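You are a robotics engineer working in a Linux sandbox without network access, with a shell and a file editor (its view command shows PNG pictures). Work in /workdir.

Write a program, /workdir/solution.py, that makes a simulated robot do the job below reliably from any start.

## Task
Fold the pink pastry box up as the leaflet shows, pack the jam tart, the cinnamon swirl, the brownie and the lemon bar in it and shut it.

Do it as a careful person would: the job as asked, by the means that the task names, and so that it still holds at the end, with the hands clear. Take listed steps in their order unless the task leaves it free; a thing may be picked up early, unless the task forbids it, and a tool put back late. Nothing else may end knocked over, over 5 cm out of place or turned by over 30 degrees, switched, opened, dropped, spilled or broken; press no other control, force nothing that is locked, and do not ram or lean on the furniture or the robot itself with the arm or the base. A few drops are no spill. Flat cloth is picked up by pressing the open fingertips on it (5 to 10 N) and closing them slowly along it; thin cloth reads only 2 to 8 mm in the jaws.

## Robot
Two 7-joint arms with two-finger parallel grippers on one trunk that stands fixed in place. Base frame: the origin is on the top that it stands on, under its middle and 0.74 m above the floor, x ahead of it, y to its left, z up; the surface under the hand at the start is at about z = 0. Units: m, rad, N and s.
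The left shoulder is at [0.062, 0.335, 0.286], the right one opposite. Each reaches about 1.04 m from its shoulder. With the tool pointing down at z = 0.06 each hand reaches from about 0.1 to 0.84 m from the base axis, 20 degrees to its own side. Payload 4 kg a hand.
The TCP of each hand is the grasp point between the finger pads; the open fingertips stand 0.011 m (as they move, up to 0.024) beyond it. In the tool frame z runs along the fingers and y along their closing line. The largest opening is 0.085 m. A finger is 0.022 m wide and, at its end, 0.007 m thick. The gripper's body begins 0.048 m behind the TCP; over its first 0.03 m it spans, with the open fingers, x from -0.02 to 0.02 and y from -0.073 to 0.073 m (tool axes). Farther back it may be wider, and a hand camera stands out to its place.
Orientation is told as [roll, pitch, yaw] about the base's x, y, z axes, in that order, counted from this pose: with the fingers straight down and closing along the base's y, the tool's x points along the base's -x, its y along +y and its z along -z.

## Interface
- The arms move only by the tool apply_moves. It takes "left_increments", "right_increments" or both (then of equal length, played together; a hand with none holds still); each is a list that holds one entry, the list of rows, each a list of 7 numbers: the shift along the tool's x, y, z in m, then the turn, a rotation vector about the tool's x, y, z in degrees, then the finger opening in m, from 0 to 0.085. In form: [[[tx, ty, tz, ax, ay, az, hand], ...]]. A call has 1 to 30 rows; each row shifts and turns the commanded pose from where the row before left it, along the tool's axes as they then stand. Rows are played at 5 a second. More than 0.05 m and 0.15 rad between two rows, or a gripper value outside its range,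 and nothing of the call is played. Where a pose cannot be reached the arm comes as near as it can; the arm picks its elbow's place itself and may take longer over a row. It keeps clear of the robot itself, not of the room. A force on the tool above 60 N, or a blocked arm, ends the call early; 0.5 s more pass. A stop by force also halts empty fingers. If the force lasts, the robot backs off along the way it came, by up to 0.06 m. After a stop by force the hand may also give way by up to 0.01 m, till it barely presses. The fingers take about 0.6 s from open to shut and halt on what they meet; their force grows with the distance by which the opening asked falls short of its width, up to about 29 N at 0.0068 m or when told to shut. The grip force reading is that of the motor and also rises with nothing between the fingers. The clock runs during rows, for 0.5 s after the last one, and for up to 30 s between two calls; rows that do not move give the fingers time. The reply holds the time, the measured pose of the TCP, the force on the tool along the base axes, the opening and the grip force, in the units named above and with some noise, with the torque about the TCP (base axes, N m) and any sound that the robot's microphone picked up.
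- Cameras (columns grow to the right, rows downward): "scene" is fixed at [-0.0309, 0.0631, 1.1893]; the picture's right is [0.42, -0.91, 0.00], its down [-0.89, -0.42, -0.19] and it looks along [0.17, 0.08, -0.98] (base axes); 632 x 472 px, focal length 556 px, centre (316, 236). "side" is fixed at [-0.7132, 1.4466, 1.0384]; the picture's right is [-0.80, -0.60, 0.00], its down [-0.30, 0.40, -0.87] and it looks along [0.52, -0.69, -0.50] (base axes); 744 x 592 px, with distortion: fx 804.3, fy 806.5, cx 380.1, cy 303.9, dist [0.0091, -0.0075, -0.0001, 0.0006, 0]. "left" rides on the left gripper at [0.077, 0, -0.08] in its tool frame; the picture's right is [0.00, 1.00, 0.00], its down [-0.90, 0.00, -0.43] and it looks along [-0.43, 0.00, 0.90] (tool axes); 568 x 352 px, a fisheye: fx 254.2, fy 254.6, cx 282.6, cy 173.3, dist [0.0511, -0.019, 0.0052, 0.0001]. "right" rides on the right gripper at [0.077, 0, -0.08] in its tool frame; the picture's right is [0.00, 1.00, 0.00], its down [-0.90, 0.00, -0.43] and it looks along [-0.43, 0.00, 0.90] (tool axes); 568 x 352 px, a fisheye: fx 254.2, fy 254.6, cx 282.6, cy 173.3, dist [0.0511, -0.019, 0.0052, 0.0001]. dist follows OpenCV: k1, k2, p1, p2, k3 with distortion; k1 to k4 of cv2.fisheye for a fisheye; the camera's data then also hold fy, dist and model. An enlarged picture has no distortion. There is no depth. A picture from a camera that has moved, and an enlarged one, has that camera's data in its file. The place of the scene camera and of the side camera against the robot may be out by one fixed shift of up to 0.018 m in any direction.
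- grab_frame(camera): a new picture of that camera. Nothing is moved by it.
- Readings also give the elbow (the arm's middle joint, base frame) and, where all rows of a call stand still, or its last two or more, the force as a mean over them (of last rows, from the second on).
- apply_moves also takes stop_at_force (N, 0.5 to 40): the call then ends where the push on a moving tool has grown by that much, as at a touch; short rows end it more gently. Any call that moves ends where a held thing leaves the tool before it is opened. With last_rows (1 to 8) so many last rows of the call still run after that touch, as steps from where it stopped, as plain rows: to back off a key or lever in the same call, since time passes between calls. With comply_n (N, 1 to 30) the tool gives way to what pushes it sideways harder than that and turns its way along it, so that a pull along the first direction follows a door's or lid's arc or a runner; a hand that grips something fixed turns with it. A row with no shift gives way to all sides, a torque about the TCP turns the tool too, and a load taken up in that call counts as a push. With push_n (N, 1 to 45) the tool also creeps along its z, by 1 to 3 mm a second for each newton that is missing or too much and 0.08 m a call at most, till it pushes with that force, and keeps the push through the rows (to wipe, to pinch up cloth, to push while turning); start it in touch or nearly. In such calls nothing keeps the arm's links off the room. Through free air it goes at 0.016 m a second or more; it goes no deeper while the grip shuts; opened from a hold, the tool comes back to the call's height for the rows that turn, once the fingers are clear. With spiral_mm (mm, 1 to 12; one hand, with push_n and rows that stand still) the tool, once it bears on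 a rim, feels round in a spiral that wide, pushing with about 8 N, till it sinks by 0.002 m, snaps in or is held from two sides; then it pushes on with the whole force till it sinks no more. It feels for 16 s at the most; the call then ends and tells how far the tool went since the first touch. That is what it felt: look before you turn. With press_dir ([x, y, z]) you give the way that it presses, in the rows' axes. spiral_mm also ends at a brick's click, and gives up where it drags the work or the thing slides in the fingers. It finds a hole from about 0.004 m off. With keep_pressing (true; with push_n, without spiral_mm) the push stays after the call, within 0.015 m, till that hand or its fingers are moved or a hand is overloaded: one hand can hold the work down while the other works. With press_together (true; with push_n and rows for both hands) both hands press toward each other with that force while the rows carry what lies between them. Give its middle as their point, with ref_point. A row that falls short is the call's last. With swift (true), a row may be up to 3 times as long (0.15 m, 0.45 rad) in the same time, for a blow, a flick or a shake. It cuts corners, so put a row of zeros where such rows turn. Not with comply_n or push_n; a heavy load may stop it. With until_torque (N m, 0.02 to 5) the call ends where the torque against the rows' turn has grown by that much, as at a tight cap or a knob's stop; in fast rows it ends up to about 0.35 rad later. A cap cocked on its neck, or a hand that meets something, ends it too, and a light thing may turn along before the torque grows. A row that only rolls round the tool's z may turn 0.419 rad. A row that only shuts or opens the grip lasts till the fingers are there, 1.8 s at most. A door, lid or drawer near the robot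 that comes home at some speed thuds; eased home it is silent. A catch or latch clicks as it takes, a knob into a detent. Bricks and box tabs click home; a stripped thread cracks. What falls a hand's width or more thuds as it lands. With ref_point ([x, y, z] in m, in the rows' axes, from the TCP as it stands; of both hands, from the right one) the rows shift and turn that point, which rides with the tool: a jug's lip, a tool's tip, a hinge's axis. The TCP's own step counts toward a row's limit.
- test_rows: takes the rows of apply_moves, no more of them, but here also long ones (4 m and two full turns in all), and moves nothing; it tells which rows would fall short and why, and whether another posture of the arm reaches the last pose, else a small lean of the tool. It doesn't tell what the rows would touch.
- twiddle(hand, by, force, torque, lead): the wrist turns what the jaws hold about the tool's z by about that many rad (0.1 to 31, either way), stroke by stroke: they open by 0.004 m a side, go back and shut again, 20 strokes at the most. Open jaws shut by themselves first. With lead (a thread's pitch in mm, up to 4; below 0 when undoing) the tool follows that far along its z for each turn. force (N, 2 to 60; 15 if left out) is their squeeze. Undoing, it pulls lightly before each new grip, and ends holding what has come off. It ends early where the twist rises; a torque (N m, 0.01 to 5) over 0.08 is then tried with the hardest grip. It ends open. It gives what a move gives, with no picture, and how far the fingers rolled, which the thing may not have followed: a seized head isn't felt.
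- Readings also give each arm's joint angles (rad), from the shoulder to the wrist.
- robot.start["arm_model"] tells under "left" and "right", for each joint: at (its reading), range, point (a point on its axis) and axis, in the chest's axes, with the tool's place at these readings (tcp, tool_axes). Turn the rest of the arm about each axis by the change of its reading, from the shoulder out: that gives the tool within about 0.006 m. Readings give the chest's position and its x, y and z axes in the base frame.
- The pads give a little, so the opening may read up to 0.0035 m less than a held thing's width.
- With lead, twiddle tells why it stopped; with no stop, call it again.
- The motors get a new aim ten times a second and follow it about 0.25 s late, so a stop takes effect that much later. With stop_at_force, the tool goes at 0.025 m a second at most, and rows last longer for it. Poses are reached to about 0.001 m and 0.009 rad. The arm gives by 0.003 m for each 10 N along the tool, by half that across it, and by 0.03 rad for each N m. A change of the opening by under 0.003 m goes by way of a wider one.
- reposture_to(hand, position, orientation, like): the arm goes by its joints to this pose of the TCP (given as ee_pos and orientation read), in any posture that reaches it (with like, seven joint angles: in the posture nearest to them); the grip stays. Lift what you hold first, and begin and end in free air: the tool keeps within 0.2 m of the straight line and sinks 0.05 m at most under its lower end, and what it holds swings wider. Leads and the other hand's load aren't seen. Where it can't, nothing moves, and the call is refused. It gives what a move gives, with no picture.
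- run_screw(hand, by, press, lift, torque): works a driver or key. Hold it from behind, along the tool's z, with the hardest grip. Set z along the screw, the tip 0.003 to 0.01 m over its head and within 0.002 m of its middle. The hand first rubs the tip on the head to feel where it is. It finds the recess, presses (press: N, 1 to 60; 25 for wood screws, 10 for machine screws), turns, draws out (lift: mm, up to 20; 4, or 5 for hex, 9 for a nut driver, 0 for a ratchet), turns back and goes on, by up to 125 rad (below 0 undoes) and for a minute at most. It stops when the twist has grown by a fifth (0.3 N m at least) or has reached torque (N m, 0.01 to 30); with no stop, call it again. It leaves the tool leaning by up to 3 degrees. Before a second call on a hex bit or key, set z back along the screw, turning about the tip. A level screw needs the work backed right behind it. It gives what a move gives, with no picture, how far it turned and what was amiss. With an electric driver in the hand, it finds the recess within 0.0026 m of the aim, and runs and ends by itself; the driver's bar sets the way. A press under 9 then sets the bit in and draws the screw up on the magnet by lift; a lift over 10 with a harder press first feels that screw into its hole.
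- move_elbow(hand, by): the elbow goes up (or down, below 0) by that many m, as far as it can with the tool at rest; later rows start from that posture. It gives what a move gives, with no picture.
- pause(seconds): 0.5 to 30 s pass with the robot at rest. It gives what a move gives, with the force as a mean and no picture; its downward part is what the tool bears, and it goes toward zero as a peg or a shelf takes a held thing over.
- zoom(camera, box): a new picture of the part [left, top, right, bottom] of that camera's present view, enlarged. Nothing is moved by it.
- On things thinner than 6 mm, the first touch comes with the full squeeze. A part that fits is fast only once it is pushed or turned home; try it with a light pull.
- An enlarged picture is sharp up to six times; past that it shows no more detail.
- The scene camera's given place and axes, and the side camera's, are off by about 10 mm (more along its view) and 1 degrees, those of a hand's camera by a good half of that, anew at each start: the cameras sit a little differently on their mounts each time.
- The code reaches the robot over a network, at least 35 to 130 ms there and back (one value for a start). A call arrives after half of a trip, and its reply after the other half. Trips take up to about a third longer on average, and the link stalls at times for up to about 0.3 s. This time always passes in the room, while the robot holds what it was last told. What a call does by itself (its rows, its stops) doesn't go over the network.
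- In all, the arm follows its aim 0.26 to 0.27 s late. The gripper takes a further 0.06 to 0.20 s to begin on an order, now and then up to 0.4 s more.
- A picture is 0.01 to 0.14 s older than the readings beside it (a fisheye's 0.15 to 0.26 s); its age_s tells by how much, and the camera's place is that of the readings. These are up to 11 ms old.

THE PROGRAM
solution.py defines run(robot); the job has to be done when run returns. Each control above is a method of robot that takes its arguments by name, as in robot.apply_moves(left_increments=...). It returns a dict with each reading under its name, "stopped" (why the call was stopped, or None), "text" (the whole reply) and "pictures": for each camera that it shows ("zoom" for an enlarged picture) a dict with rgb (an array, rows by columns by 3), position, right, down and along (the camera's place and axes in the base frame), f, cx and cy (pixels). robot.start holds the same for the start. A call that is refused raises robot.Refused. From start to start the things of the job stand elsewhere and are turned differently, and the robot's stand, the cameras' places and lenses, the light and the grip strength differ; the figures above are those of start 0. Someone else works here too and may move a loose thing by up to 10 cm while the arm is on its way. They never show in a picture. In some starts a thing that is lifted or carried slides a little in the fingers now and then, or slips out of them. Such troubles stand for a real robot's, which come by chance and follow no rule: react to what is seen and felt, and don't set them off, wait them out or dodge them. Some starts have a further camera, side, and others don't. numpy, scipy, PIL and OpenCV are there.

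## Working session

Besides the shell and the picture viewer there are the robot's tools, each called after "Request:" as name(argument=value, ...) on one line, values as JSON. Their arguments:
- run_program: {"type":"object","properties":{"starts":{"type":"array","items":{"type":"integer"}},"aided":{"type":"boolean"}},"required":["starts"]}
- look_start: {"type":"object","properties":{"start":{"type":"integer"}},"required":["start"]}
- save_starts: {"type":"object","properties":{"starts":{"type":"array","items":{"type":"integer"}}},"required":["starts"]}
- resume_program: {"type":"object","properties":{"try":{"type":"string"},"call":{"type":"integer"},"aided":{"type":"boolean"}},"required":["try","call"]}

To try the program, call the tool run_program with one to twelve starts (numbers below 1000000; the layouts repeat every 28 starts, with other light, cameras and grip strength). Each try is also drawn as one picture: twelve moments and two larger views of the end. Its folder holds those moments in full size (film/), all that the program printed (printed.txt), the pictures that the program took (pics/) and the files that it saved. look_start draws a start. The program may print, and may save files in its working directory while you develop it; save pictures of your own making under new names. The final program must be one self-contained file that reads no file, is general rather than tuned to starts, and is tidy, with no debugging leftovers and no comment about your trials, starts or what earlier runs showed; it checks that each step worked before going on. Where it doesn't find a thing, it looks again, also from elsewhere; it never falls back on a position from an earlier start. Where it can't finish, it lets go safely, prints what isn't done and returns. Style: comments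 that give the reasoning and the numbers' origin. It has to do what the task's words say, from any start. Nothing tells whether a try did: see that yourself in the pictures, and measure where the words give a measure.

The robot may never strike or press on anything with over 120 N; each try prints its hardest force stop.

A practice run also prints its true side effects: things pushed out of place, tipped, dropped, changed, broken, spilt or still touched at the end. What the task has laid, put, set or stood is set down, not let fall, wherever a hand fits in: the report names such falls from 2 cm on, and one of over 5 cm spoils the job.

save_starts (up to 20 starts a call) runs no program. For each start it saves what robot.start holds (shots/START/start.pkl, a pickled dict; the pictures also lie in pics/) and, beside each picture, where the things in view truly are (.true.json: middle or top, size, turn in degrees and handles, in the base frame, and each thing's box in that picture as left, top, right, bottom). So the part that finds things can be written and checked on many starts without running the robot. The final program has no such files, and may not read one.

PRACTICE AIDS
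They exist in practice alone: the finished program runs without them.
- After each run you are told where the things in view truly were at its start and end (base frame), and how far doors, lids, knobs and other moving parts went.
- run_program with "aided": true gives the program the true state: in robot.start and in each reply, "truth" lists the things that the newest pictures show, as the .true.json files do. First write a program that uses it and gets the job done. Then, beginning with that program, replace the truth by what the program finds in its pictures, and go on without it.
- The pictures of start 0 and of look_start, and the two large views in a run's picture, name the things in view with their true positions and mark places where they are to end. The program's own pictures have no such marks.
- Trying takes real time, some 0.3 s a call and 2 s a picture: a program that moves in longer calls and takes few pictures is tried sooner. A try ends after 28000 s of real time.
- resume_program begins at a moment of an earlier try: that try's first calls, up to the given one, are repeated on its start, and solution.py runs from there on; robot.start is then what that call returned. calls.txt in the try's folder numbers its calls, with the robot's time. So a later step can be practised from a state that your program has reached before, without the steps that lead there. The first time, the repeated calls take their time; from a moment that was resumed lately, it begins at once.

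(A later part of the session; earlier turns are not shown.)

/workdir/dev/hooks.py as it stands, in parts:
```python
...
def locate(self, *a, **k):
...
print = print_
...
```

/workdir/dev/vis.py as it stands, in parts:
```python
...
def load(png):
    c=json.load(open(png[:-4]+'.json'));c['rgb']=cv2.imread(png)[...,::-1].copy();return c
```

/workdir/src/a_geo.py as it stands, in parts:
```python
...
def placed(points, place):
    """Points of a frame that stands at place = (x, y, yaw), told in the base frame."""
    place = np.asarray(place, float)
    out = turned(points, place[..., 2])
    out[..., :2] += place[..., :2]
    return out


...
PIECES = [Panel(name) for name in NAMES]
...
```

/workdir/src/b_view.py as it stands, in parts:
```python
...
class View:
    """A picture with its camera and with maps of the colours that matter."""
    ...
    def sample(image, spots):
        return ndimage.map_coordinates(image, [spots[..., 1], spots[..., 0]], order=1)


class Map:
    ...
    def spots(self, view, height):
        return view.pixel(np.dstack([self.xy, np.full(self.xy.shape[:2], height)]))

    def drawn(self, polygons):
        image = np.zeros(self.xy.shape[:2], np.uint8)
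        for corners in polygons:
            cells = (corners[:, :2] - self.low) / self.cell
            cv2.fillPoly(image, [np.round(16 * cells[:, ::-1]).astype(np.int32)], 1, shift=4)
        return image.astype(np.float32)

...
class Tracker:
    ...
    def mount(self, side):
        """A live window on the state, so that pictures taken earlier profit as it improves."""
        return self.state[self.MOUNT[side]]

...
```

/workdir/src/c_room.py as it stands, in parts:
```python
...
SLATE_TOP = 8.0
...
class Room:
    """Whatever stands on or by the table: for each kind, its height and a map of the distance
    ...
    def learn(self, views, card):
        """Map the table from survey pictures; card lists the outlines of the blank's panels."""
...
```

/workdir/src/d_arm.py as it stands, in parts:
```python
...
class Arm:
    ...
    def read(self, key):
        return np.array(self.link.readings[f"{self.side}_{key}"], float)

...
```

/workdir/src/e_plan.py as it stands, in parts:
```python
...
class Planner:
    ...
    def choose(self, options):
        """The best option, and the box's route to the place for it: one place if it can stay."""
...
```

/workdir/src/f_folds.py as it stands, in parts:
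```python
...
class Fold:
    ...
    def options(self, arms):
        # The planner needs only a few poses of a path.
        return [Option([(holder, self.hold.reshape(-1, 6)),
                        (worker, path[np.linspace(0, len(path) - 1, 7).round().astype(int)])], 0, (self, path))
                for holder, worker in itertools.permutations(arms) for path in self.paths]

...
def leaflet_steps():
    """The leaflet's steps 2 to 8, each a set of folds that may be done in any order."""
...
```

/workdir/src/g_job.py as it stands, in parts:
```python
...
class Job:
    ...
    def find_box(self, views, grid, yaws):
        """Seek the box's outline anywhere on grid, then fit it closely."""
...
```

```bash
cd /workdir && cat src/e_plan.py src/f_folds.py
```

```text
# ---------------------------------------------------------------------------- planning

HOVER = 150.0   # TCP height from which a hand clears the box's walls and its camera sees the box
HIGH = 380.0    # TCP height from which a hand clears the leaflet

# An option is one way to do something: which arm goes through which poses of the box frame,
# a cost of its own, and whatever its maker needs to recognise it.
Option = collections.namedtuple("Option", "jobs cost tag")


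def strain(slack, comfort):
    """A cost that is 0 with comfort to spare, grows as the slack is used up, then is infinite."""
    cost = np.where(slack < 0, np.inf, 200 * np.maximum(0, 1 - slack / comfort) ** 2)
    return cost.sum(-1)


def wall_grip(u, v, face):
    # At this height the pads hold the wall's upper 30 mm, and the tips stay above the pastries.
    return np.array([u, v, 47, face, 0, 30.0])


class Planner:
    """Finds routes for the hands, and places and routes for the box."""

    COMFORT = np.array([70, 35, 35])   # of reach, roll and gap, as in Arm.slack
    STEPS = np.array([20, 20, 10])     # of the grid of box places
    TRIP = 100                         # the cost of moving the box at all

    def __init__(self, room, box, arms):
        self.room, self.box, self.arms = room, box, arms
        self.failed = []

    def other(self, arm):
        return self.arms[1 - self.arms.index(arm)]

    def hand_route(self, arm, goal):
        """Poses that lead to goal clear of the room and the other arm, or None. A route rises,
        crosses over by way of one point, and sinks. Near its ends it may be as tight as they are."""
        start, goal, still = arm.pose, arm.wound([goal])[0], self.other(arm).present_balls()

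        def slack(poses):
            apart = gap_between(arm.balls(poses), still) - 25
            return np.concatenate([arm.slack(poses, self.room) - [10, 0, 10], apart[..., None]], -1)

        def first_clear(routes):
            for route in sorted(routes, key=lambda r: length(np.diff(r[:, :4], axis=0) * [1, 1, 1, 3]).sum()):
                poses = np.vstack([np.linspace(a, b, 12) for a, b in zip(route, route[1:])])
                leeway = [np.outer(ramp(length(poses[:, :4] - end[:4]), 250, 60), np.minimum(slack(end) - 3, 0))
                          for end in (start, goal)]
                if (slack(poses) >= np.minimum(*leeway)).all():
                    # No stretch may turn by half a turn, or the hand would take it the other way.
                    return np.vstack([np.linspace(a, b, 2 + int(abs(b - a)[YAW] / 150))[1:]
                                      for a, b in zip(route, route[1:])])
            return None

        rolls = np.clip([arm.roll(start), arm.roll(goal)], 40, 320)
        for height in (max(start[Z], goal[Z]), max(start[Z], HIGH)):
            lifted, over = changed(start, Z, height), changed(goal, Z, height)
            vias = [np.array([x, y, height, bearing([x, y] - arm.shoulder[:2]) + roll, 0, goal[GRIP]])
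                    for x in (180, 270, 360, 450) for y in np.arange(-560, 561, 80)
                    for roll in (*rolls, rolls.mean())]
            vias = np.array(vias)[(slack(np.array(vias)) > 0).all(-1)]
            route = first_clear([np.array([start, lifted, via, over, goal]) for via in [(lifted + over) / 2, *vias]])
            if route is not None:
                return route
        return None

    def grips(self):
        """The ways to take hold of the box by a wall that stands."""
        walls = [(sign * 81.5, 0, 90) for sign, name in ((1, "right side"), (-1, "left side"))
                 if self.box.angle(name) > 60]
        if self.box.angle("inner wall") > 80:
            walls.append((0, -64.5, 0))
        return [(arm, wall_grip(u, v, face + turn)) for arm in self.arms for u, v, face in walls for turn in (0, 180)]

    def slack(self, arm, poses, places):
        """An arm's least slack over a run of poses of the box frame, for each place of the box."""
        return arm.slack(arm.wound(in_base(poses, places[:, None])), self.room).min(1)

    def intrusion(self, places, margin):
        """For each place and each kind of obstacle, how much of the card comes within margin."""
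        outline = border_points((0, 0, 0), self.box.angles)[CUT][::3]
        parts = [[np.maximum(margin - gap, 0).sum(-1) for _, gap in self.room.gaps(placed(outline, part[:, None]))]
                 for part in np.array_split(places, len(places) // 3000 + 1)]
        return np.hstack(parts).T

    def box_routes(self):
        """The places that the box can be slid to (its own first), the cost of getting there, and
        each one's predecessor. A flat blank cannot be gripped, and so not turned. A box that
        starts on or under something may move, but only so that it is never deeper in."""
        here, grips = self.box.place, self.grips()
        axes = [np.arange(np.ceil((low - at) / step), (high - at) / step)
                for low, high, at, step in zip((60, -520), (540, 520), here, self.STEPS)]
        axes = [np.union1d(axis, [0]) for axis in axes] + [np.arange(36 if grips else 1)]
        cells = np.stack(np.meshgrid(*axes, indexing="ij"), -1)
        cells, shape = cells.reshape(-1, 3), cells.shape[:3]
        places, start = here + cells * self.STEPS, np.flatnonzero((cells == 0).all(1))[0]
        depth = self.intrusion(places, 12)
        allowed = np.flatnonzero((depth <= 1.1 * depth[start]).all(1))
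        if grips:
            held = [(self.slack(arm, grip[None], places[allowed]) > 10).all(-1) for arm, grip in grips]
            allowed = allowed[np.any(held, 0)]
        allowed = np.append(start, allowed[allowed != start])
        number = np.full(len(places), -1)
        number[allowed] = np.arange(len(allowed))
        number = np.pad(number.reshape(shape), ((1, 1), (1, 1), (0, 0)), constant_values=-1)
        weight = 1 + depth[allowed].sum(1) / 30
        edges = []
        for move in itertools.product((-1, 0, 1), (-1, 0, 1), (-1, 0, 1) if grips else (0,)):
            beside = np.roll(number, move, (0, 1, 2))
            pairs = (number >= 0) & (beside >= 0) & any(move)
            edges.append((number[pairs], beside[pairs], weight[beside[pairs]] * length(np.multiply(move, (2, 2, 2.5)))))
        sources, targets, costs = (np.concatenate(column) for column in zip(*edges))
        graph = coo_matrix((costs, (sources, targets)), (len(allowed),) * 2).tocsr()
        cost, before = dijkstra(graph, indices=0, return_predecessors=True)
        cost[1:] += self.TRIP
        return places[allowed], cost, before

    def choose(self, options):
        """The best option, and the box's route to the place for it: one place if it can stay."""
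        places, trip, before = self.box_routes()
        # A new place must be roomier than the present one need be, for the box never lands just so.
        spare = np.where(np.arange(len(places)) > 0, 8, 0)[:, None]
        trip += 3 * self.intrusion(places, 25).sum(1) ** 0.5
        trip[np.append(self.intrusion(places[:1], 5), self.intrusion(places[1:], 13), 0).any(1)] = np.inf
        for place in self.failed:
            trip += 300 * ((length((places - place)[:, :2]) < 50) & (abs(wrap(places[:, 2] - place[2])) < 25))
        best = (np.inf,)
        for option in options:
            cost = trip + option.cost
            for arm, poses in option.jobs:
                live = np.flatnonzero(cost < best[0])
                cost[live] += strain(self.slack(arm, poses, places[live]) - spare[live], self.COMFORT)
            live = np.flatnonzero(cost < best[0])
            if len(option.jobs) == 2:
                # The hands' own gaps are settled by the design of each fold; here the links count.
                a, b = (arm.balls(in_base(poses, places[live, None])) for arm, poses in option.jobs)
                apart = np.minimum(gap_between(a, b, LINKS), gap_between(b, a, LINKS)).min(1, keepdims=True)
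                cost[live] += strain(apart - spare[live], 45)
            if len(live) and cost[live].min() < best[0]:
                best = (cost[live].min(), option, live[cost[live].argmin()])
        if len(best) == 1:
            raise Trouble("there is no place on the table where the arms can do it")
        route = [best[2]]
        while route[-1] != 0:
            route.append(before[route[-1]])
        route = places[route[::-1]]
        route[:, 2] = route[0, 2] + np.append(0, np.cumsum(wrap(np.diff(route[:, 2]))))
        return best[1], route

    def leg(self, route):
        """The grip that takes the box farthest along a route: arm, poses of the hand, places."""
        def reach(grip):
            arm, pose = grip
            slack = arm.slack(arm.wound(in_base(pose, route)), self.room)
            count = np.append((slack > 0).all(-1), False).argmin()
            return count, -strain(slack[:count], self.COMFORT).max(initial=0)

        arm, pose = max(self.grips(), key=reach)
        count = reach((arm, pose))[0]
        if count < 2:
            raise Trouble("no hand can take the box along its route")
        return arm, pose, route[:count]

    def stroke(self, route):
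        """How to drag the flat blank along the start of a route: arm, two poses, and whether the
        slate lies on the card. The finger pulls in line with what resists, so as not to turn it."""
        here = route[0]
        card = border_points(here, self.box.angles)
        under = dict(self.room.gaps(card))["slate"] < 5
        shift = (route[min(len(route) - 1, 2 if under.any() else 6)] - here)[:2]
        across = heading(bearing(shift) + 90)
        resisting = card[under if under.any() else CUT, :2].mean(0)
        options = []
        for arm, u, v, face in itertools.product(self.arms, (-50, 0, 50), range(-40, 221, 20), range(0, 360, 60)):
            pose = in_base(fingertip((u, v, CARD), face), here)
            # The finger slips on the card for about a fifth of its way.
            poses = arm.wound([pose, pose + np.append(1.2 * shift, np.zeros(4))])
            offline = abs((pose[:2] - resisting) @ across) * (4 if under.any() else 1)
            options.append((strain(arm.slack(poses, self.room).min(0), self.COMFORT) + offline + abs(u) / 5, arm, poses))
        cost, arm, poses = min(options, key=lambda option: option[0])
        if np.isinf(cost):
            raise Trouble("no hand reaches the blank")
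        return arm, poses, under.any()


# ---------------------------------------------------------------------------- the folds

def peak_for(rest):
    """Card springs back: bent to an angle for some seconds, it rests at 0.65 of it less 8.5."""
    return (rest + 8.5) / 0.65


class Fold:
    """A job for two hands, told in the box frame. The holder's fingertip pins the box at hold,
    in line with the worker's push, or the blank would spin. Each of paths is one way for the
    worker. result has the angles to expect; the first is checked against least."""

    HOLD_FORCE = 15   # with friction of 0.4 to 0.5 on both faces, this bears the worker's 5 N twice over

    def __init__(self, hold, paths, result, least):
        self.hold, self.paths, self.result, self.least = np.array(hold), paths, result, least
        self.panel = next(iter(result))

    def options(self, arms):
        # The planner needs only a few poses of a path.
        return [Option([(holder, self.hold.reshape(-1, 6)),
                        (worker, path[np.linspace(0, len(path) - 1, 7).round().astype(int)])], 0, (self, path))
                for holder, worker in itertools.permutations(arms) for path in self.paths]

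    def done(self, job):
        return job.box.angle(self.panel) >= self.least

    def try_harder(self, box):
        """Called when the fold has fallen short of least."""


class PushUp(Fold):
    """Lift a flat panel's edge by friction, then push the panel up and over with the shut fingers."""

    def __init__(self, hold, hinge, out, radius, result, least, dwell=8):
        self.hinge, self.out, self.radius, self.dwell = np.array(hinge, float), out, radius, dwell
        super().__init__(hold, [], result, least)
        self.plan(peak_for(result[self.panel]))

    def at(self, away, height):
        return front_edge((*(self.hinge + away * heading(self.out)), height), self.out + 180)

    def plan(self, peak):
        self.peak, r = min(peak, 165), self.radius
        arc = [self.at(*(0.74 * r * heading(a) + (0, CARD / 2) + CARD / 2 * heading(a - 90)))
               for a in np.linspace(50, self.peak, 9)]
        self.forth = [self.at(r + 7, 5), self.at(0.87 * r, 5), self.at(0.66 * r, 0.33 * r), *arc]
        self.back = [*arc[-2:2:-1], self.at(r + 7, 0.7 * r)]
        self.paths = [np.array(self.forth + self.back)]

    def try_harder(self, box):
        if box.angle(self.panel) > 0.7 * self.least:
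            self.plan(self.peak + (self.result[self.panel] - box.angle(self.panel)) / 0.65)

    def lying(self, box):
        # From 15 degrees on, the edge slides up the finger's face by itself.
        return box.angle(self.panel) < 15

    def lift_edge(self, job, worker):
        """Stand beside the edge, press on it with 5 N and take it along an arc to 55 degrees,
        from where it springs back to about 25."""
        out = np.append(heading(self.out + job.box.place[2]), 0)
        worker.touch_down(0)
        edge = job.in_base(self.at(self.radius, 0))
        for _ in range(3):
            beyond = (worker.pose - edge)[:3] @ out
            if not worker.feel(-out * (beyond + 9), 5):
                raise Trouble(f"the edge of the {self.panel} is not where it was seen")
            if (worker.pose - edge)[:3] @ out < 3:
                break
        worker.play([worker.pose] * 3, push=-5 * out)
        for first, last in ((0, 15), (15, 35), (35, 55)):
            # Rows of 1.6 mm let the push keep up. The first push is level, lest it lift off.
            job.swing(worker, out, self.radius, first, last, -5, 1.6, (first + last) / 2 if first else 0)
        job.move(worker, [self.at(self.forth_start(), 0.85 * self.radius)], step=15, settle=True)

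    def forth_start(self):
        return self.radius + 7

    def perform(self, job, holder, worker, path):
        job.descend(worker, path[0])
        if self.lying(job.box):
            self.lift_edge(job, worker)
            job.move(worker, path[:1], step=15)
        job.move(worker, self.forth[1:], step=8, guard=14)
        job.link.wait(self.dwell)
        job.move(worker, self.back, step=15)


class RaiseFront(PushUp):
    """The front wall is three panels in a row, which all bend as their far edge is pushed up.
    The path brings the wall to 73 and its top to 62 degrees; both spring back to about 37."""

    def __init__(self):
        super().__init__(fingertip((0, 48, CARD), -90, 12), (0, -124), -90, 55,
                         {"front wall": 38, "wall top": 36, "inner wall": 5}, 25, dwell=10)

    def plan(self, peak):
        way = [(-186, 5), (-170, 6), (-155, 30), (-135, 52), (-110, 66), (-85, 74), (-60, 78), (-45, 75)]
        self.peak, self.forth = peak, [front_edge((0, v, z), 90) for v, z in way]
        self.back = [front_edge((0, v, 78), 90) for v in (-80, -150)]
        self.paths = [np.array(self.forth + self.back)]

    def lying(self, box):
        return box.angle("front wall") + box.angle("wall top") < 15


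class RollFront(Fold):
    """Open fingers straddle the raised front: the outer one stands the wall up, the inner one
    takes the inner wall over the ears and down, and shutting them presses it home. A push on
    the wall's top then drives its two tabs into their slots."""

    # v of the inner and of the outer finger, and the height of their ends
    WAY = [(-135, -195, 65), (-92, -152, 76), (-52, -112, 77), (-36, -100, 68), (-34, -98, 52), (-34, -98, 44),
           (-34, -70, 44), (-36, -69, 28), (-42, -69, 16), (-54, -69, 14), (-60, -68, 14), (-64, -64, 14)]

    def __init__(self):
        paths = [np.array([fingertip((0, (inner + outer) / 2, z), face, grip=inner - outer)
                           for inner, outer, z in self.WAY]) for face in (0, 180)]
        result = {"inner wall": 91, "wall top": 89, "front wall": 90, "right side": 90, "left side": 90,
                  "right front ear": 90, "left front ear": 90}
        super().__init__(fingertip((0, 48, CARD), -90, 12), paths, result, 80)
        self.locked = False

    def perform(self, job, holder, worker, path):
        clicks = job.link.clicks
        job.descend(worker, path[0])
        for pose in path[1:]:
            job.move(worker, [pose], step=6, guard=25)
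        worker.set_jaws(40)
        top = fingertip((0, -64.5, WALL + 14), path[0, YAW])
        job.move(worker, [changed(top, GRIP, 40)], settle=True)
        worker.set_jaws(0)
        worker.feel(-16 * UP, 3)
        worker.press(15)
        self.locked = job.link.clicks > clicks or abs(worker.tip()[2] - WALL - CARD) < 1

    def done(self, job):
        return self.locked and super().done(job)


class FoldEar(Fold):
    """Sweep an ear round its upright crease, the hand turning with it. sign is +1 on the right,
    end +1 at the back. At the front the side is not locked yet and would give way to a high
    push, so there the hand leans back and touches with its very tip, low down."""

    def __init__(self, sign, end):
        self.sign, self.end = sign, end
        hold = (fingertip((-35 * sign, 50, CARD), -90 + 45 * sign) if end < 0
                else fingertip((-35 * sign, -38, CARD), 90))
        name = f"{'right' if sign > 0 else 'left'} {'back' if end > 0 else 'front'} ear"
        super().__init__(hold, [], {name: 86}, 76)
        self.plan(peak_for(86))

    def at(self, angle, outside=0):
        sense = self.sign * self.end
        along = 90 * self.end + sense * angle
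        spot = (81 * self.sign, 64.5 * self.end) + 38 * heading(along) - (1 + outside) * heading(along + 90 * sense)
        height, lean = (12, 12) if self.end < 0 else (25, 0)
        return front_edge((*spot, height), along + 90 * sense, lean)

    def plan(self, peak):
        self.peak = min(peak, 155)
        self.paths = [np.array([self.at(0, 22)] + [self.at(a) for a in np.linspace(0, self.peak, 21)])]

    def try_harder(self, box):
        if box.angle(self.panel) > 0.7 * self.least:
            self.plan(self.peak + 8)

    def perform(self, job, holder, worker, path):
        job.descend(worker, path[0])
        job.move(worker, path[1:], step=6, guard=16)
        job.link.wait(8)
        job.move(worker, path[-2:7:-1], step=15)


class RaiseBack(Fold):
    """Take the raised flap between the fingers and swing lid and back wall up as one, pulling
    3 N outward so that the crease between them stays straight. That crease must stay stiff
    until the end, or the lid folds instead of lifting the wall. The lid is then laid back, for
    its wings are folded lying and the box is packed from above."""

    RADIUS = 181   # from the back crease to the flap's

    def __init__(self):
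        arc = [(67, 44) + self.RADIUS * heading(a) for a in (30, 60, 90)]
        way = [(260, 24, 60), (256, 30, 40), (249, 42, 12), (248.5, 44, 0)] + [(v, z, 0) for v, z in arc]
        paths = [np.array([(0, v, z, face, 0, grip) for v, z, grip in way], float) for face in (0, 180)]
        super().__init__(fingertip((-20, -32, CARD), 70), paths, {"back wall": 14, "flap": 40}, 0)
        self.swung = False

    def perform(self, job, holder, worker, path):
        job.descend(worker, path[0])
        job.move(worker, path[1:4], step=3)
        worker.set_jaws(0)
        if not 0.9 < worker.jaws() < 5:
            raise Trouble("the flap is not between the fingers")
        out = np.append(heading(90 + job.box.place[2]), 0)
        for first in range(0, 90, 15):
            job.swing(worker, out, self.RADIUS, first, first + 15, 3, 8, first + 7.5)
        job.link.wait(3)
        self.swung = worker.jaws() > 0.9
        for first in range(90, 0, -15):
            job.swing(worker, out, self.RADIUS, first, first - 15, 3, 8, first - 7.5)
        worker.set_jaws(40)

    def done(self, job):
        return self.swung


class Shut(Fold):
    """The worker gets behind the lid and swings it up and over, while the holder stands on the
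    front wall. The holder then bends the flap in past that wall, and the lid is pressed home.
    The flap, sprung outward, keeps it shut by rubbing on the wall."""

    HOLD_FORCE = 12
    # Angles of back wall and lid, how far below the lid's end the finger is, and its lean.
    RISE = [(16, 4, 38, 15), (24, 6, 32, 15), (35, 8, 26, 15), (48, 10, 22, 15), (62, 10, 24, 15),
            (76, 10, 30, 15), (88, 10, 37, 14)]

    def __init__(self):
        rise = [(67, 0) + WALL * heading(wall) + 127 * heading(wall + lid) - below * heading(90 - lean)
                for wall, lid, below, lean in self.RISE]
        self.rise = [front_edge((0, 268, 12), -90, 12), front_edge((0, 244, 12), -90, 15)]
        self.rise += [front_edge((0, *spot), -90, way[3]) for spot, way in zip(rise, self.RISE)]
        path = np.array(self.rise + [self.on_lid(45, 90), self.on_lid(62, 50), self.on_lid(95, 60)])
        hold = [self.at_front(-62, WALL + CARD)] * 5 + [self.at_front(-105, 66)] * 2
        super().__init__(hold, [path], {"lid": 92, "back wall": 88, "flap": 87}, 85)

    @staticmethod
    def at_front(v, z):
        return front_edge((0, v, z), 90, 12)

    @staticmethod
    def on_lid(angle, radius):
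        spot = (67, WALL + 1.5) + radius * heading(90 + angle) + CARD / 2 * heading(angle)
        return front_edge((0, *spot), -90, 14)

    def perform(self, job, holder, worker, path):
        job.descend(worker, path[0])
        job.move(worker, path[1:2], step=5)
        job.move(worker, self.rise[2:], step=8, guard=16)
        job.move(worker, [self.on_lid(a, 90) for a in (15, 30, 38)], step=4, guard=16)
        job.move(holder, [self.at_front(-64, 62), self.at_front(-105, 66)], settle=True)
        job.move(worker, [self.on_lid(*spot) for spot in ((45, 90), (52, 85), (58, 70), (62, 50))], step=4)
        job.move(holder, [self.at_front(*spot) for spot in ((-85, 66), (-75, 62), (-65, 59), (-57, 58))], step=3)
        job.move(worker, [self.on_lid(a, 50) for a in range(66, 83, 4)], step=2)
        job.move(holder, [self.at_front(-75, 62), self.at_front(-105, 80)])
        job.move(worker, [self.on_lid(86, 60)], step=3)
        worker.play(worker.line([job.in_base(self.on_lid(95, 60))], 2), stop_at_force=8)
        job.link.wait(4)


def leaflet_steps():
    """The leaflet's steps 2 to 8, each a set of folds that may be done in any order."""
    def side(sign, name):
        result = {f"{name} side": 87, f"{name} front ear": -4, f"{name} back ear": -4}
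        return PushUp(fingertip((-55 * sign, 8, CARD), 90 - 90 * sign), (81 * sign, 0), 90 - 90 * sign, 54, result, 78)

    def wing(sign, name):
        hold = fingertip((-53 * sign, 185, CARD), 90 - 90 * sign)
        return PushUp(hold, (77.6 * sign, 200), 90 - 90 * sign, 45.4, {f"{name} wing": 90}, 83)

    hands = ((1, "right"), (-1, "left"))
    # The flap is first bent just enough to serve as a handle. Later it is left short of square,
    # since its spring is what holds the lid shut.
    handle = PushUp(fingertip((0, 160, CARD), 90, 8), (0, 248), 90, 46, {"flap": 45}, 30, dwell=3)
    flap = PushUp(fingertip((0, 140, CARD), 90, 14), (0, 248), 90, 46, {"flap": 68}, 61)
    return [("put up the sides", [side(*hand) for hand in hands]),
            ("fold in the front ears", [FoldEar(sign, -1) for sign, _ in hands]),
            ("raise the front wall", [RaiseFront()]),
            ("lock the inner wall", [RollFront()]),
            ("fold in the back ears", [FoldEar(sign, 1) for sign, _ in hands]),
            ("get hold of the lid", [handle]),
            ("raise the back wall", [RaiseBack()]),
            ("fold the lid's wings", [wing(*hand) for hand in hands]),
            ("fold the lid's flap", [flap])]
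```

```bash
cd /workdir && cat src/g_job.py dev/hooks.py
```

```text
# ---------------------------------------------------------------------------- the job

class Job:
    TRIES = 4
    # Overlapping views of the table in the arms' reach, from opposed yaws so that they also
    # calibrate the cameras. The first two draw the hands back from the wall, not yet mapped.
    SURVEY = [("right", 280, -330, 70), ("left", 260, 110, 10), ("right", 400, -230, 180),
              ("right", 280, -420, 290), ("left", 400, 100, 180), ("left", 300, 150, 270)]

    def __init__(self, robot):
        self.link = Link(robot)
        self.arms = [Arm(self.link, side) for side in SHOULDERS]
        self.room, self.box = Room(), Tracker()
        self.planner = Planner(self.room, self.box, self.arms)
        self.pastries = order_of_packing()

    # -- moving the hands

    def in_base(self, poses):
        return in_base(poses, self.box.place)

    def move(self, arm, poses, **how):
        arm.go(*self.in_base(poses), **how)

    def hover_height(self):
        return max(HOVER, border_points(self.box.place, self.box.angles)[:, 2].max() + 60)

    def hover(self, pose):
        """The pose, in the base frame, above a pose of the box frame."""
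        return changed(self.in_base(pose), Z, self.hover_height())

    def descend(self, arm, pose):
        """Come down on a pose of the box frame, feeling the way from where the walls end."""
        pose = self.in_base(pose)
        arm.go(changed(pose, Z, max(pose[Z] + 15, 95)), settle=True)
        arm.go(pose, step=5, guard=10)

    def swing(self, arm, out, radius, first, last, force, step, force_angle):
        """Go on along an arc whose radius has risen from out by first degrees, pushing along it."""
        def spoke(angle):
            return np.array([out, UP]).T @ heading(angle)

        angles = np.linspace(first, last, int(np.radians(abs(last - first)) * radius / step) + 2)
        path = [arm.pose + np.append(radius * (spoke(a) - spoke(first)), np.zeros(3)) for a in angles[1:]]
        if not arm.play(path, push=force * spoke(force_angle)):
            raise Trouble(f"the {arm.side} hand was stopped on its arc")

    def travel(self, arm, goal, make_room=True):
        other = self.planner.other(arm)
        crowded = make_room and gap_between(arm.balls(goal), other.present_balls()) < 25
        route = None if crowded else self.planner.hand_route(arm, goal)
        if route is None and make_room:
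            self.park(other)
            route = self.planner.hand_route(arm, goal)
        if route is None:
            raise Trouble(f"the {arm.side} hand has no clear way")
        arm.go(*route, settle=True)

    def park(self, arm):
        """Put a hand up and out to its own side, where the other arm never needs to be."""
        aside = np.array([240, 120 * np.sign(arm.shoulder[1])])
        yaw = bearing(aside) + np.clip(arm.roll(arm.pose), 60, 300)
        self.travel(arm, np.array([*(arm.shoulder[:2] + aside), HIGH, yaw, 0, arm.pose[GRIP]]), make_room=False)

    def let_go(self):
        """Get both hands off the box, whatever they were doing."""
        for arm in self.arms:
            with contextlib.suppress(Trouble):
                if arm.jaws() > 0.9 and arm.read("gripper_force") > 3:
                    arm.set_jaws(min(85, arm.jaws() + 12))
                arm.rise(self.hover_height())

    # -- looking

    def view(self, arm):
        return View(self.link.call("grab_frame", camera=arm.side)["pictures"][arm.side], self.box.mount(arm.side))

    def survey(self):
        """Map the table, and find the blank, the slate and the pastries."""
        for arm in self.arms:
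            arm.rise(Room.CLUTTER_HEIGHT + 50)
        views = []
        for side, x, y, yaw in self.SURVEY:
            arm = self.arms[list(SHOULDERS).index(side)]
            self.travel(arm, np.array([x, y, HIGH, yaw, 0, 0.0]))
            views.append((self.view(arm), side))
        self.find_box(views, Room.GRID, np.arange(-180, 180, 4))
        pictures = [view for view, _ in views]
        self.room.learn(pictures, [placed(piece.corners, self.box.place) for piece in PIECES])
        for pastry in self.pastries:
            pastry.locate(pictures, self.room.slate, 100, SLATE_TOP, cell=2)

    def find_box(self, views, grid, yaws):
        """Seek the box's outline anywhere on grid, then fit it closely."""
        pink = wood = 0
        for view, _ in views:
            spots = grid.spots(view, CARD)
            pink, wood = pink + view.sample(view.pink, spots), wood + view.sample(view.wood, spots)
        evidence = (pink - wood) / (pink + wood + 0.3)
        outline = border_points((0, 0, 0), self.box.angles)
        place, within, _ = grid.match([outline[OWNER == i] for i in range(len(NAMES))], yaws, evidence, -evidence, 25)
        self.box.expect_place(place, 8)
        if within < 0.3 or not any([self.box.fit(view, side, (9, 6, 4, 2.5, 2)) for view, side in views]):
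            raise Trouble("the box is not in sight")

    def look(self, arm, fold=None):
        """Measure the box again with an arm's camera."""
        view = self.view(arm)
        self.box.fit(view, arm.side)
        return view

    # -- moving the box

    def drag(self, route):
        arm, (start, end), pinned = self.planner.stroke(route)
        self.travel(arm, changed(start, Z, HOVER))
        arm.go(start + np.append(12 * UP, np.zeros(3)), settle=True)
        arm.touch_down(CARD)
        # The finger grips the card a little better than the table does, by about 0.15 of the
        # push. Under the slate that margin has to be 3 N.
        force = 24 if pinned else 12
        arm.press(force, keep=True)
        shift = changed(end - start, Z, 0)
        arm.play(arm.line([arm.pose + shift], 4 if pinned else 8), push=-force * UP)
        arm.rise(HOVER + 50)
        self.box.expect_place(self.box.place + np.append(0.8 * shift[:2], 0), 12)
        self.look(arm)

    def carry(self, route):
        arm, grip, places = self.planner.leg(route)
        other = self.planner.other(arm)
        if gap_between(arm.balls(in_base(grip, places)), other.present_balls()).min() < 40:
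            self.park(other)
        self.travel(arm, self.hover(grip))
        self.look(arm)
        if length((self.box.place - places[0])[:2]) > 10:
            return
        self.descend(arm, grip)
        arm.set_jaws(0)
        if not 0.9 < arm.jaws() < 9:
            raise Trouble("no wall is between the fingers")
        places = np.vstack([places[:1], (places[:-2] + places[1:-1] + places[2:]) / 3, places[-1:]])
        arm.go(*in_base(changed(grip, GRIP, 0), places[1:]), step=20, settle=True)
        arm.set_jaws(grip[GRIP])
        arm.rise(self.hover_height())
        self.box.expect_place(places[-1], 3)
        self.look(arm)

    def bring_box(self, options):
        """Slide the box to a place where one of the options can be done, and return that one."""
        for _ in range(14):
            option, route = self.planner.choose(options)
            if len(route) == 1:
                return option
            (self.carry if self.planner.grips() else self.drag)(route)
        raise Trouble("the box does not follow the hand")

    # -- the steps

    def fold(self, folds):
        """Do one of the folds, and take it off the list if it has come out well."""
        option = self.bring_box([option for fold in folds for option in fold.options(self.arms)])
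        (holder, (hold, *_)), (worker, _) = option.jobs
        fold, path = option.tag
        planned = self.box.place
        self.travel(holder, self.hover(hold))
        if gap_between(worker.balls(self.hover(path[0])), holder.present_balls()) < 0:
            raise Trouble("the hands are in each other's way")
        self.travel(worker, self.hover(path[0]), make_room=False)
        self.look(worker)
        if length((self.box.place - planned)[:2]) > 12:
            raise Trouble("the box has been moved")
        self.descend(holder, hold + np.append(5 * UP, np.zeros(3)))
        holder.press(fold.HOLD_FORCE, keep=True)
        if abs(holder.pose[Z] - hold[Z]) > 3:
            raise Trouble("the holder has not landed where it should")
        # The push can drag the box along by 2 or 3 mm.
        self.box.expect_place(self.box.place, 2)
        self.look(worker)
        fold.perform(self, holder, worker, path)
        for name, angle in fold.result.items():
            self.box.expect_angle(name, angle, 5)
        for arm in (worker, holder):
            arm.rise(self.hover_height())
        self.box.expect_place(self.box.place, 3)
        self.look(worker, fold)
        if not fold.done(self):
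            fold.try_harder(self.box)
            raise Trouble(f"the {fold.panel} stands at only {self.box.angle(fold.panel):.0f} degrees")
        folds.remove(fold)

    def grasps(self, pastry):
        """The best grasp for each arm and lean, each with the pose that sets the pastry down. A
        hand must lean to reach what lies close to its shoulder, and keeps that lean throughout."""
        faces = np.arange(0, 360, 20) if pastry.round else pastry.place[2] + np.array([0, 180])
        for arm, lean in itertools.product(self.arms, (0, 7, -7, 14, -14)):
            # The fingers' ends stop at half the pastry's height.
            takes = np.array([fingertip((*pastry.place[:2], pastry.foot + 9), face, lean, pastry.width) for face in faces])
            slack = arm.slack(arm.wound(takes[:, None]), self.room, over_slate=True)[:, 0]
            costs = strain(slack, self.planner.COMFORT) + 3 * abs(lean)
            for turn in ((0, 180) if lean == 0 else (0,) if lean > 0 else (180,)):
                put = fingertip((*pastry.slot[:2], CARD + 9), pastry.slot[2] + turn, lean, pastry.width)
                if np.isfinite(costs.min()):
                    yield Option([(arm, put[None])], costs.min(), takes[costs.argmin()])

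    def pack(self, pastries):
        """Put the first of the pastries in its slot, and take it off the list."""
        pastry = pastries[0]
        option = self.bring_box(list(self.grasps(pastry)))
        ((arm, (put,)),), take = option.jobs, option.tag
        wide, tight, loose = pastry.width + 22, pastry.width - 4, pastry.width + 5
        self.travel(arm, changed(changed(take, Z, self.hover_height()), GRIP, wide))
        planned = pastry.place
        if not pastry.locate([self.view(arm)], planned, 25, pastry.foot):
            raise Trouble(f"the {pastry.name} is not where it was")
        take[:2] += (pastry.place - planned)[:2]
        if not pastry.round:
            take[YAW] += wrap(2 * (pastry.place - planned)[2]) / 2
        take[GRIP] = wide
        arm.go(take + np.append(25 * UP, np.zeros(3)), settle=True)
        arm.go(take, step=5, guard=8)
        # Asking for 4 mm less than its width squeezes it with 6 to 11 N.
        arm.set_jaws(tight)
        arm.go(arm.pose, settle=True)
        if abs(arm.jaws() - pastry.width) > 3:
            raise Trouble(f"the {pastry.name} is not between the fingers")
        put[GRIP] = tight
        arm.rise(self.hover_height())
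        self.travel(arm, self.hover(put))
        self.look(arm)
        self.descend(arm, put + np.append(4 * UP, np.zeros(3)))
        arm.feel(-6 * UP, 2)
        arm.set_jaws(loose)
        arm.rise(self.hover_height())
        self.box.expect_place(self.box.place, 2)
        self.look(arm)
        pastries.remove(pastry)

    def attempt(self, what, step, items):
        """Call step until it has worked off all the items, each within so many tries."""
        self.planner.failed.clear()
        failures = 0
        while items:
            try:
                step(items)
                failures = 0
            except Trouble as trouble:
                failures += 1
                print(f"While trying to {what}: {trouble}.")
                self.let_go()
                if failures == self.TRIES:
                    raise GiveUp from trouble
                self.planner.failed.append(self.box.place)

    def run(self):
        steps = [(what, self.fold, folds) for what, folds in leaflet_steps()]
        steps += [("pack the pastries", self.pack, list(self.pastries)), ("shut the lid", self.fold, [Shut()])]
        try:
            self.survey()
            while steps:
                self.attempt(*steps[0])
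                steps.pop(0)
            print("The box is folded, packed and shut.")
        except (GiveUp, Trouble):
            print("Not done: " + "; ".join(step[0] for step in steps) + ".")
        self.let_go()


def run(robot):
    Job(robot).run()


# ============================ development hooks (never part of the final program)
import pickle as _pk, time as _tm, traceback as _tb, os as _os
np.set_printoptions(precision=1, suppress=True, linewidth=220)
_LOG = open("log.txt", "w")
_T0 = _tm.time()
TRUTH = {}
FRESH = set()
_S = {"clock": 0, "n": 0}
_SHORT = dict(zip(NAMES, "b Rs Ls Rfe Lfe F T I Rbe Lbe B L Rw Lw Fl".split()))
_TN = {"right wing": "right lid wing", "left wing": "left lid wing", "flap": "lid flap"}
USE_TRUTH = globals().get("USE_TRUTH", False)
STOP_AFTER = globals().get("STOP_AFTER")


def log(*a):
    print(f"[{_S['clock']:.0f} #{_S['n']}]", *a, file=_LOG, flush=True)


def print_(*a, _p=print):
    log("PRINT", *a)
    _p(*a)


def _take(r):
    _S["clock"] = r.get("clock", _S["clock"])
    if r.get("truth"):
        FRESH.clear()
    for t in r.get("truth") or []:
        TRUTH[t["name"]] = t
        FRESH.add(t["name"])


def true_state():
    b = TRUTH.get("pink pastry box")
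    if not b:
        return None
    ang = [b["tilt"]] + [TRUTH.get("pink pastry box " + _TN.get(n, n), {}).get("now", 0) for n in NAMES[1:]]
    return np.array([b["centre"][0] * 1000, b["centre"][1] * 1000, b["yaw"]]), np.array(ang, float)


def angs(a, skip=(0, 90)):
    return " ".join(f"{_SHORT[n]}={x:.0f}" for n, x in zip(NAMES, a) if min(abs(x - s) for s in skip) > 1.6)


_call = Link.call


def call(self, control, **kw):
    r = _call(self, control, **kw)
    _S["n"] += 1
    _take(r)
    for l in r.get("text", "").split("\n"):
        if any(w in l for w in ("out of reach", "passed its limit", "blocked", "left the", "slip", "heard")) and not l.startswith("truth"):
            log("   TXT", l[:230])
    return r


Link.call = call
_view = Job.view
RECORDS = open("records.pkl", "wb")


def view(self, arm):
    v = _view(self, arm)
    p = dict(v.picture)
    p["rgb"] = cv2.imencode(".png", np.asarray(p["rgb"]))[1]
    _pk.dump(dict(picture=p, side=arm.side, state=self.box.state.copy(), cover=self.box.cover.copy(), truth=true_state(),
                  things={k: TRUTH[k] for k in TRUTH if "pink" not in k}, n=_S["n"], tag=_S.get("tag"), pose=arm.pose.copy(),
                  caller=[f.name for f in _tb.extract_stack()[-6:-1]]), RECORDS)
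    RECORDS.flush()
    return v


Job.view = view
_look = Job.look


def look(self, arm, *a, **k):
    v = _look(self, arm, *a, **k)
    t = true_state()
    if t is None:
        log("  look", arm.side[0], self.box.place, angs(self.box.angles))
        return v
    e = self.box.place - t[0]
    e[2] = wrap(e[2])
    e[:2] = turned(e[:2], -t[0][2])
    d = self.box.angles - t[1]
    log("  look", arm.side[0], "err", e, "|", angs(t[1]), "| off", " ".join(f"{_SHORT[n]}{x:+.0f}" for n, x in zip(NAMES, d) if abs(x) > 3))
    if USE_TRUTH:
        if length(e[:2]) > USE_TRUTH and t[1][0] < 2:
            self.box.expect_place(t[0], 1)
        for n, x in zip(NAMES[1:], t[1][1:]):
            self.box.expect_angle(n, x, 2)
    return v


Job.look = look


def _wrap_log(cls, name, show):
    old = getattr(cls, name)

    def new(self, *a, **k):
        t = _tm.process_time()
        r = old(self, *a, **k)
        log(show(self, a, r), f"({_tm.process_time() - t:.1f}s)")
        return r
    setattr(cls, name, new)


def _opt(self, a, r):
    o, route = r
    tag = o.tag[0].panel if isinstance(o.tag, tuple) else f"take {o.tag}"
    _S["tag"] = tag
    return f"choose {tag} {[j[0].side[0] for j in o.jobs]} {route[0]} -> {route[-1] if len(route) > 1 else 'stay'}"


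_wrap_log(Planner, "choose", _opt)
_wrap_log(Planner, "leg", lambda s, a, r: f" leg {r[0].side[0]} {r[1][[0, 1, 3]]} {len(r[2])}/{len(a[0])}")
_wrap_log(Job, "survey", lambda s, a, r: f"survey {s.box.place} slate {s.room.slate} {[p.place for p in s.pastries]}")
_locate = Pastry.locate


def locate(self, *a, **k):
    r = _locate(self, *a, **k)
    t = TRUTH.get(self.name)
    if t:
        tp = np.array([t["centre"][0] * 1000, t["centre"][1] * 1000, t["yaw"]])
        e = None if self.place is None else np.append((self.place - tp)[:2], 0 if self.round else wrap(2 * (self.place - tp)[2]) / 2)
        log("  locate", self.name, r, "err", e, "true", tp, t["centre"][2], t["tilt"])
        if USE_TRUTH and (not r or length(e[:2]) > 4 or abs(e[2]) > 8):
            self.place, r = tp, True
    else:
        log("  locate", self.name, r, self.place)
    return r


Pastry.locate = locate
_attempt = Job.attempt


def attempt(self, what, *a):
    log("==", what, f"real {_tm.time() - _T0:.0f}")
    _attempt(self, what, *a)
    if STOP_AFTER and STOP_AFTER in what:
        raise GiveUp


Job.attempt = attempt
print = print_


def run(robot):
    _take(robot.start)
    try:
        job = Job(robot)
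        job.run()
    except Exception:
        log(_tb.format_exc())
        raise
    log("END", f"real {_tm.time() - _T0:.0f}")
    t = true_state()
    if t:
        log(angs(t[1]), {p.name: (local(np.array(TRUTH[p.name]["centre"]) * 1000, t[0]).round().tolist(), TRUTH[p.name]["tilt"]) for p in job.pastries})
```

```bash
cd /workdir; cat dev/last.sh dev/mont.py; cat /tmp/t1.py; ls dev runs | head -120
```

```text
#!/bin/bash
ls -d /workdir/runs/* | tail -1
import sys,cv2,numpy as np,glob,os
# usage: mont.py cols width files...
cols=int(sys.argv[1]);w=int(sys.argv[2]);fs=sys.argv[3:]
ims=[]
for f in fs:
    im=cv2.imread(f);im=cv2.resize(im,(w,int(im.shape[0]*w/im.shape[1])),interpolation=cv2.INTER_AREA)
    cv2.putText(im,os.path.basename(f)[:-4],(3,16),0,0.55,(0,255,255),2);ims.append(im)
h=max(i.shape[0] for i in ims);rows=(len(ims)+cols-1)//cols
W=np.zeros((rows*h,cols*w,3),'u1')
for i,im in enumerate(ims): W[i//cols*h:i//cols*h+im.shape[0],i%cols*w:i%cols*w+w]=im
cv2.imwrite('/tmp/v.png',W)
import pickle,sys,time
exec(open('src/a_geo.py').read()+open('src/b_view.py').read())
np.set_printoptions(precision=2,suppress=True,linewidth=200)
tops=[]
for s in (0,1,2,3):
    out,th=pickle.load(open(f'runs/033_start{s}/data.pkl','rb'))
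    T=Tracker();V=[(View(o[3],T.mount(o[0])),o[0]) for o in out]
    t0=time.time()
    M=Map((-200,-850),(800,800),5);ev=0;n=0
    for v,_ in V:
        sp=M.spots(v,1.7);p,w=v.sample(v.pink,sp),v.sample(v.wood,sp);ev=ev+p-w;n=n+p+w
    ev=ev/(n+.3)
    pl,a,b=M.match([p.corners for p in PIECES],np.arange(-180,180,4),ev,-ev,25)
    tr=th['pink pastry box'];tr=np.r_[np.array(tr['centre'][:2])*1000,tr['yaw']]
    print(s,pl,a,b,tr,time.time()-t0)
    T.expect_place(pl,8)
    for v,sd in V:
        t0=time.time();sh=T.fit(v,sd,(9,6,4,2.5,2));print('  ',sd,round(sh,2),T.place-tr,T.mount('left'),T.mount('right'),round(time.time()-t0,2))
    if s in(0,2):
        G=Map((-150,-195),(150,310),.5);acc=[]
        for v,sd in V:
            P=placed(np.dstack([G.xy,np.full(G.xy.shape[:2],1.7)]),T.place);sp=v.pixel(P)
            acc.append((np.dstack([v.sample(v.picture['rgb'][...,k].astype('f4'),sp) for k in (2,1,0)]),v.sample(v.pink,sp).sum()))
        im=max(acc,key=lambda a:a[1])[0].astype('u1').copy()
        for p in BORDER[CUT]: im[int((p[0]+150)*2),int((p[1]+195)*2)]=(255,0,0)
        tops.append(im)
cv2.imwrite('/tmp/v.png',np.vstack(tops))
dev:
build.sh
e1.py
e10.py
e11.py
e12.py
e13.py
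e14.py
e15.py
e16.py
e17.py
e18.py
e19.py
e2.py
e3.py
e3a.py
e4.py
e5.py
e6.py
e7.py
e8.py
e9.py
hooks.py
last.sh
layout.py
layout2.py
lib0.py
lib1.py
mk.sh
mont.py
s1.py
show.sh
vis.py

runs:
003_start6
004_start4
005_start4
006_start4
007_start4
008_start4
009_start4
010_start4
011_start4
012_start4
013_start4
014_start4
015_start4
016_start4
017_start4
018_start4
019_start4
020_start4
021_start4
022_start4
023_start4
024_start4
025_start4
026_start4
027_start4
028_start4
029_start4
030_start4
031_start4
033_start0
033_start1
033_start2
033_start3
034_start1
034_start15
034_start25
034_start3
034_start6
034_start9
035_start15
035_start6
035_start9
```

```bash
cd /workdir && cat > /tmp/t2.py <<'EOF'
import pickle,sys,time,glob
exec("".join(open(f).read() for f in sorted(glob.glob('src/?_*.py'))))
np.set_printoptions(precision=1,suppress=True,linewidth=200)
tops=[]
class R: pass
for s in (0,1,2,3):
    out,th=pickle.load(open(f'runs/033_start{s}/data.pkl','rb'))
    r=R(); r.start=pickle.load(open(f'shots/{s}/start.pkl','rb'))
    j=Job(r)
    V=[(View(o[3],j.box.mount(o[0])),o[0]) for o in out]
    t0=time.time()
    j.find_box(V,Room.GRID,np.arange(-180,180,4))
    tr=th['pink pastry box'];tr=np.r_[np.array(tr['centre'][:2])*1000,tr['yaw']]
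    print(s,j.box.place-tr,time.time()-t0,len(V))
    P=[v for v,_ in V]
    j.room.learn(P,[placed(p.corners,j.box.place) for p in PIECES])
    print(' slate',j.room.slate,[ (k,np.array(v['centre'])*1000,v['yaw']) for k,v in th.items() if 'slate' in k],time.time()-t0)
    for p in j.pastries:
        ok=p.locate(P,j.room.slate,100,SLATE_TOP,cell=2)
        print('  ',p.name,ok,p.place,np.array(th[p.name]['centre'])*1000,th[p.name]['yaw'])
    print(time.time()-t0)
    im=np.zeros(Room.GRID.xy.shape[:2]+(3,),'u1')+255
    for k,c in zip(j.room.obstacles,[(0,0,0),(50,50,50),(90,90,90),(0,0,255),(255,0,0),(0,160,0)]):
        im[j.room.obstacles[k][0]<0]=c
    im[Room.GRID.drawn([placed(p.corners,j.box.place) for p in PIECES])>0]=(200,150,255)
    tops.append(cv2.resize(im[::-1,::-1],None,fx=1.5,fy=1.5))
    t0=time.time()
    try:
        o,route=j.planner.choose([o for f in leaflet_steps()[0][1] for o in f.options(j.arms)])
        print(o.tag[0].panel,route[0],route[-1],len(route),time.time()-t0)
    except Trouble as e: print(e)
cv2.imwrite('/tmp/v.png',np.vstack([np.hstack(tops[:2]),np.hstack(tops[2:])]))
EOF
python3 /tmp/t2.py
```

```text
0 [ 1.7  0.4 -0.2] 5.572285413742065 6
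 slate [ 260 -195   87] [('serving slate', array([ 259., -195.,    4.]), -94.0)] 9.800307035446167
   brownie True [ 309 -160   90] [ 308. -158.   17.] -86.0
   lemon bar True [ 305 -242    6] [ 303. -241.   17.] -174.0
   cinnamon swirl True [ 215 -232    0] [ 212. -233.   17.] -54.0
   jam tart True [ 215 -148    0] [ 214. -149.   17.] -94.0
11.544360399246216
right side [114.7 145.4 -83.2] [334.7 105.4 -83.2] 12 0.15844225883483887
1 [ 0.4 -0.  -0.6] 5.836842775344849 6Traceback (most recent call last):
  File "/tmp/t2.py", line 16, in <module>
    j.room.learn(P,[placed(p.corners,j.box.place) for p in PIECES])
    ~~~~~~~~~~~~^^^^^^^^^^^^^^^^^^^^^^^^^^^^^^^^^^^^^^^^^^^^^^^^^^^
  File "<string>", line 482, in learn
Trouble: the slate is not in sight
```

```bash
cd /workdir && cat > /tmp/t3.py <<'EOF'
import pickle,sys,time,glob
exec("".join(open(f).read() for f in sorted(glob.glob('src/?_*.py'))))
np.set_printoptions(precision=1,suppress=True,linewidth=200)
s=1
out,th=pickle.load(open(f'runs/033_start{s}/data.pkl','rb'))
st=pickle.load(open(f'shots/{s}/start.pkl','rb'))
ims=[]
for p in [o[3] for o in out]+[st['pictures']['scene']]:
    v=View(p); sp=Room.GRID.spots(v,0)
    rgb=np.dstack([v.sample(v.picture['rgb'][...,k].astype('f4'),sp) for k in (2,1,0)])
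    ims.append(rgb[::-1,::-1].astype('u1'))
    m=np.dstack([v.sample(x,sp) for x in (v.slate,v.wood,v.pink)])*255
    ims.append(m[::-1,::-1].astype('u1'))
print([(o[0],o[1]) for o in out])
ims+= [0*ims[0]]*2
cv2.imwrite('/tmp/v.png',np.vstack([np.hstack(ims[i:i+4]) for i in range(0,16,4)]))
EOF
python3 /tmp/t3.py
```

```text
[('left', array([260., 110., 380.,  10.,   0.,   0.,   0.])), ('right', array([ 280., -330.,  380.,   70.,    0.,    0.,    0.])), ('right', array([ 400., -230.,  380.,  180.,    0.,    0.,    0.])), ('right', array([ 280., -420.,  380.,  290.,    0.,    0.,    0.])), ('left', array([400., 100., 380., 180.,   0.,   0.,   0.])), ('left', array([300., 150., 380., 270.,   0.,   0.,   0.]))]
```

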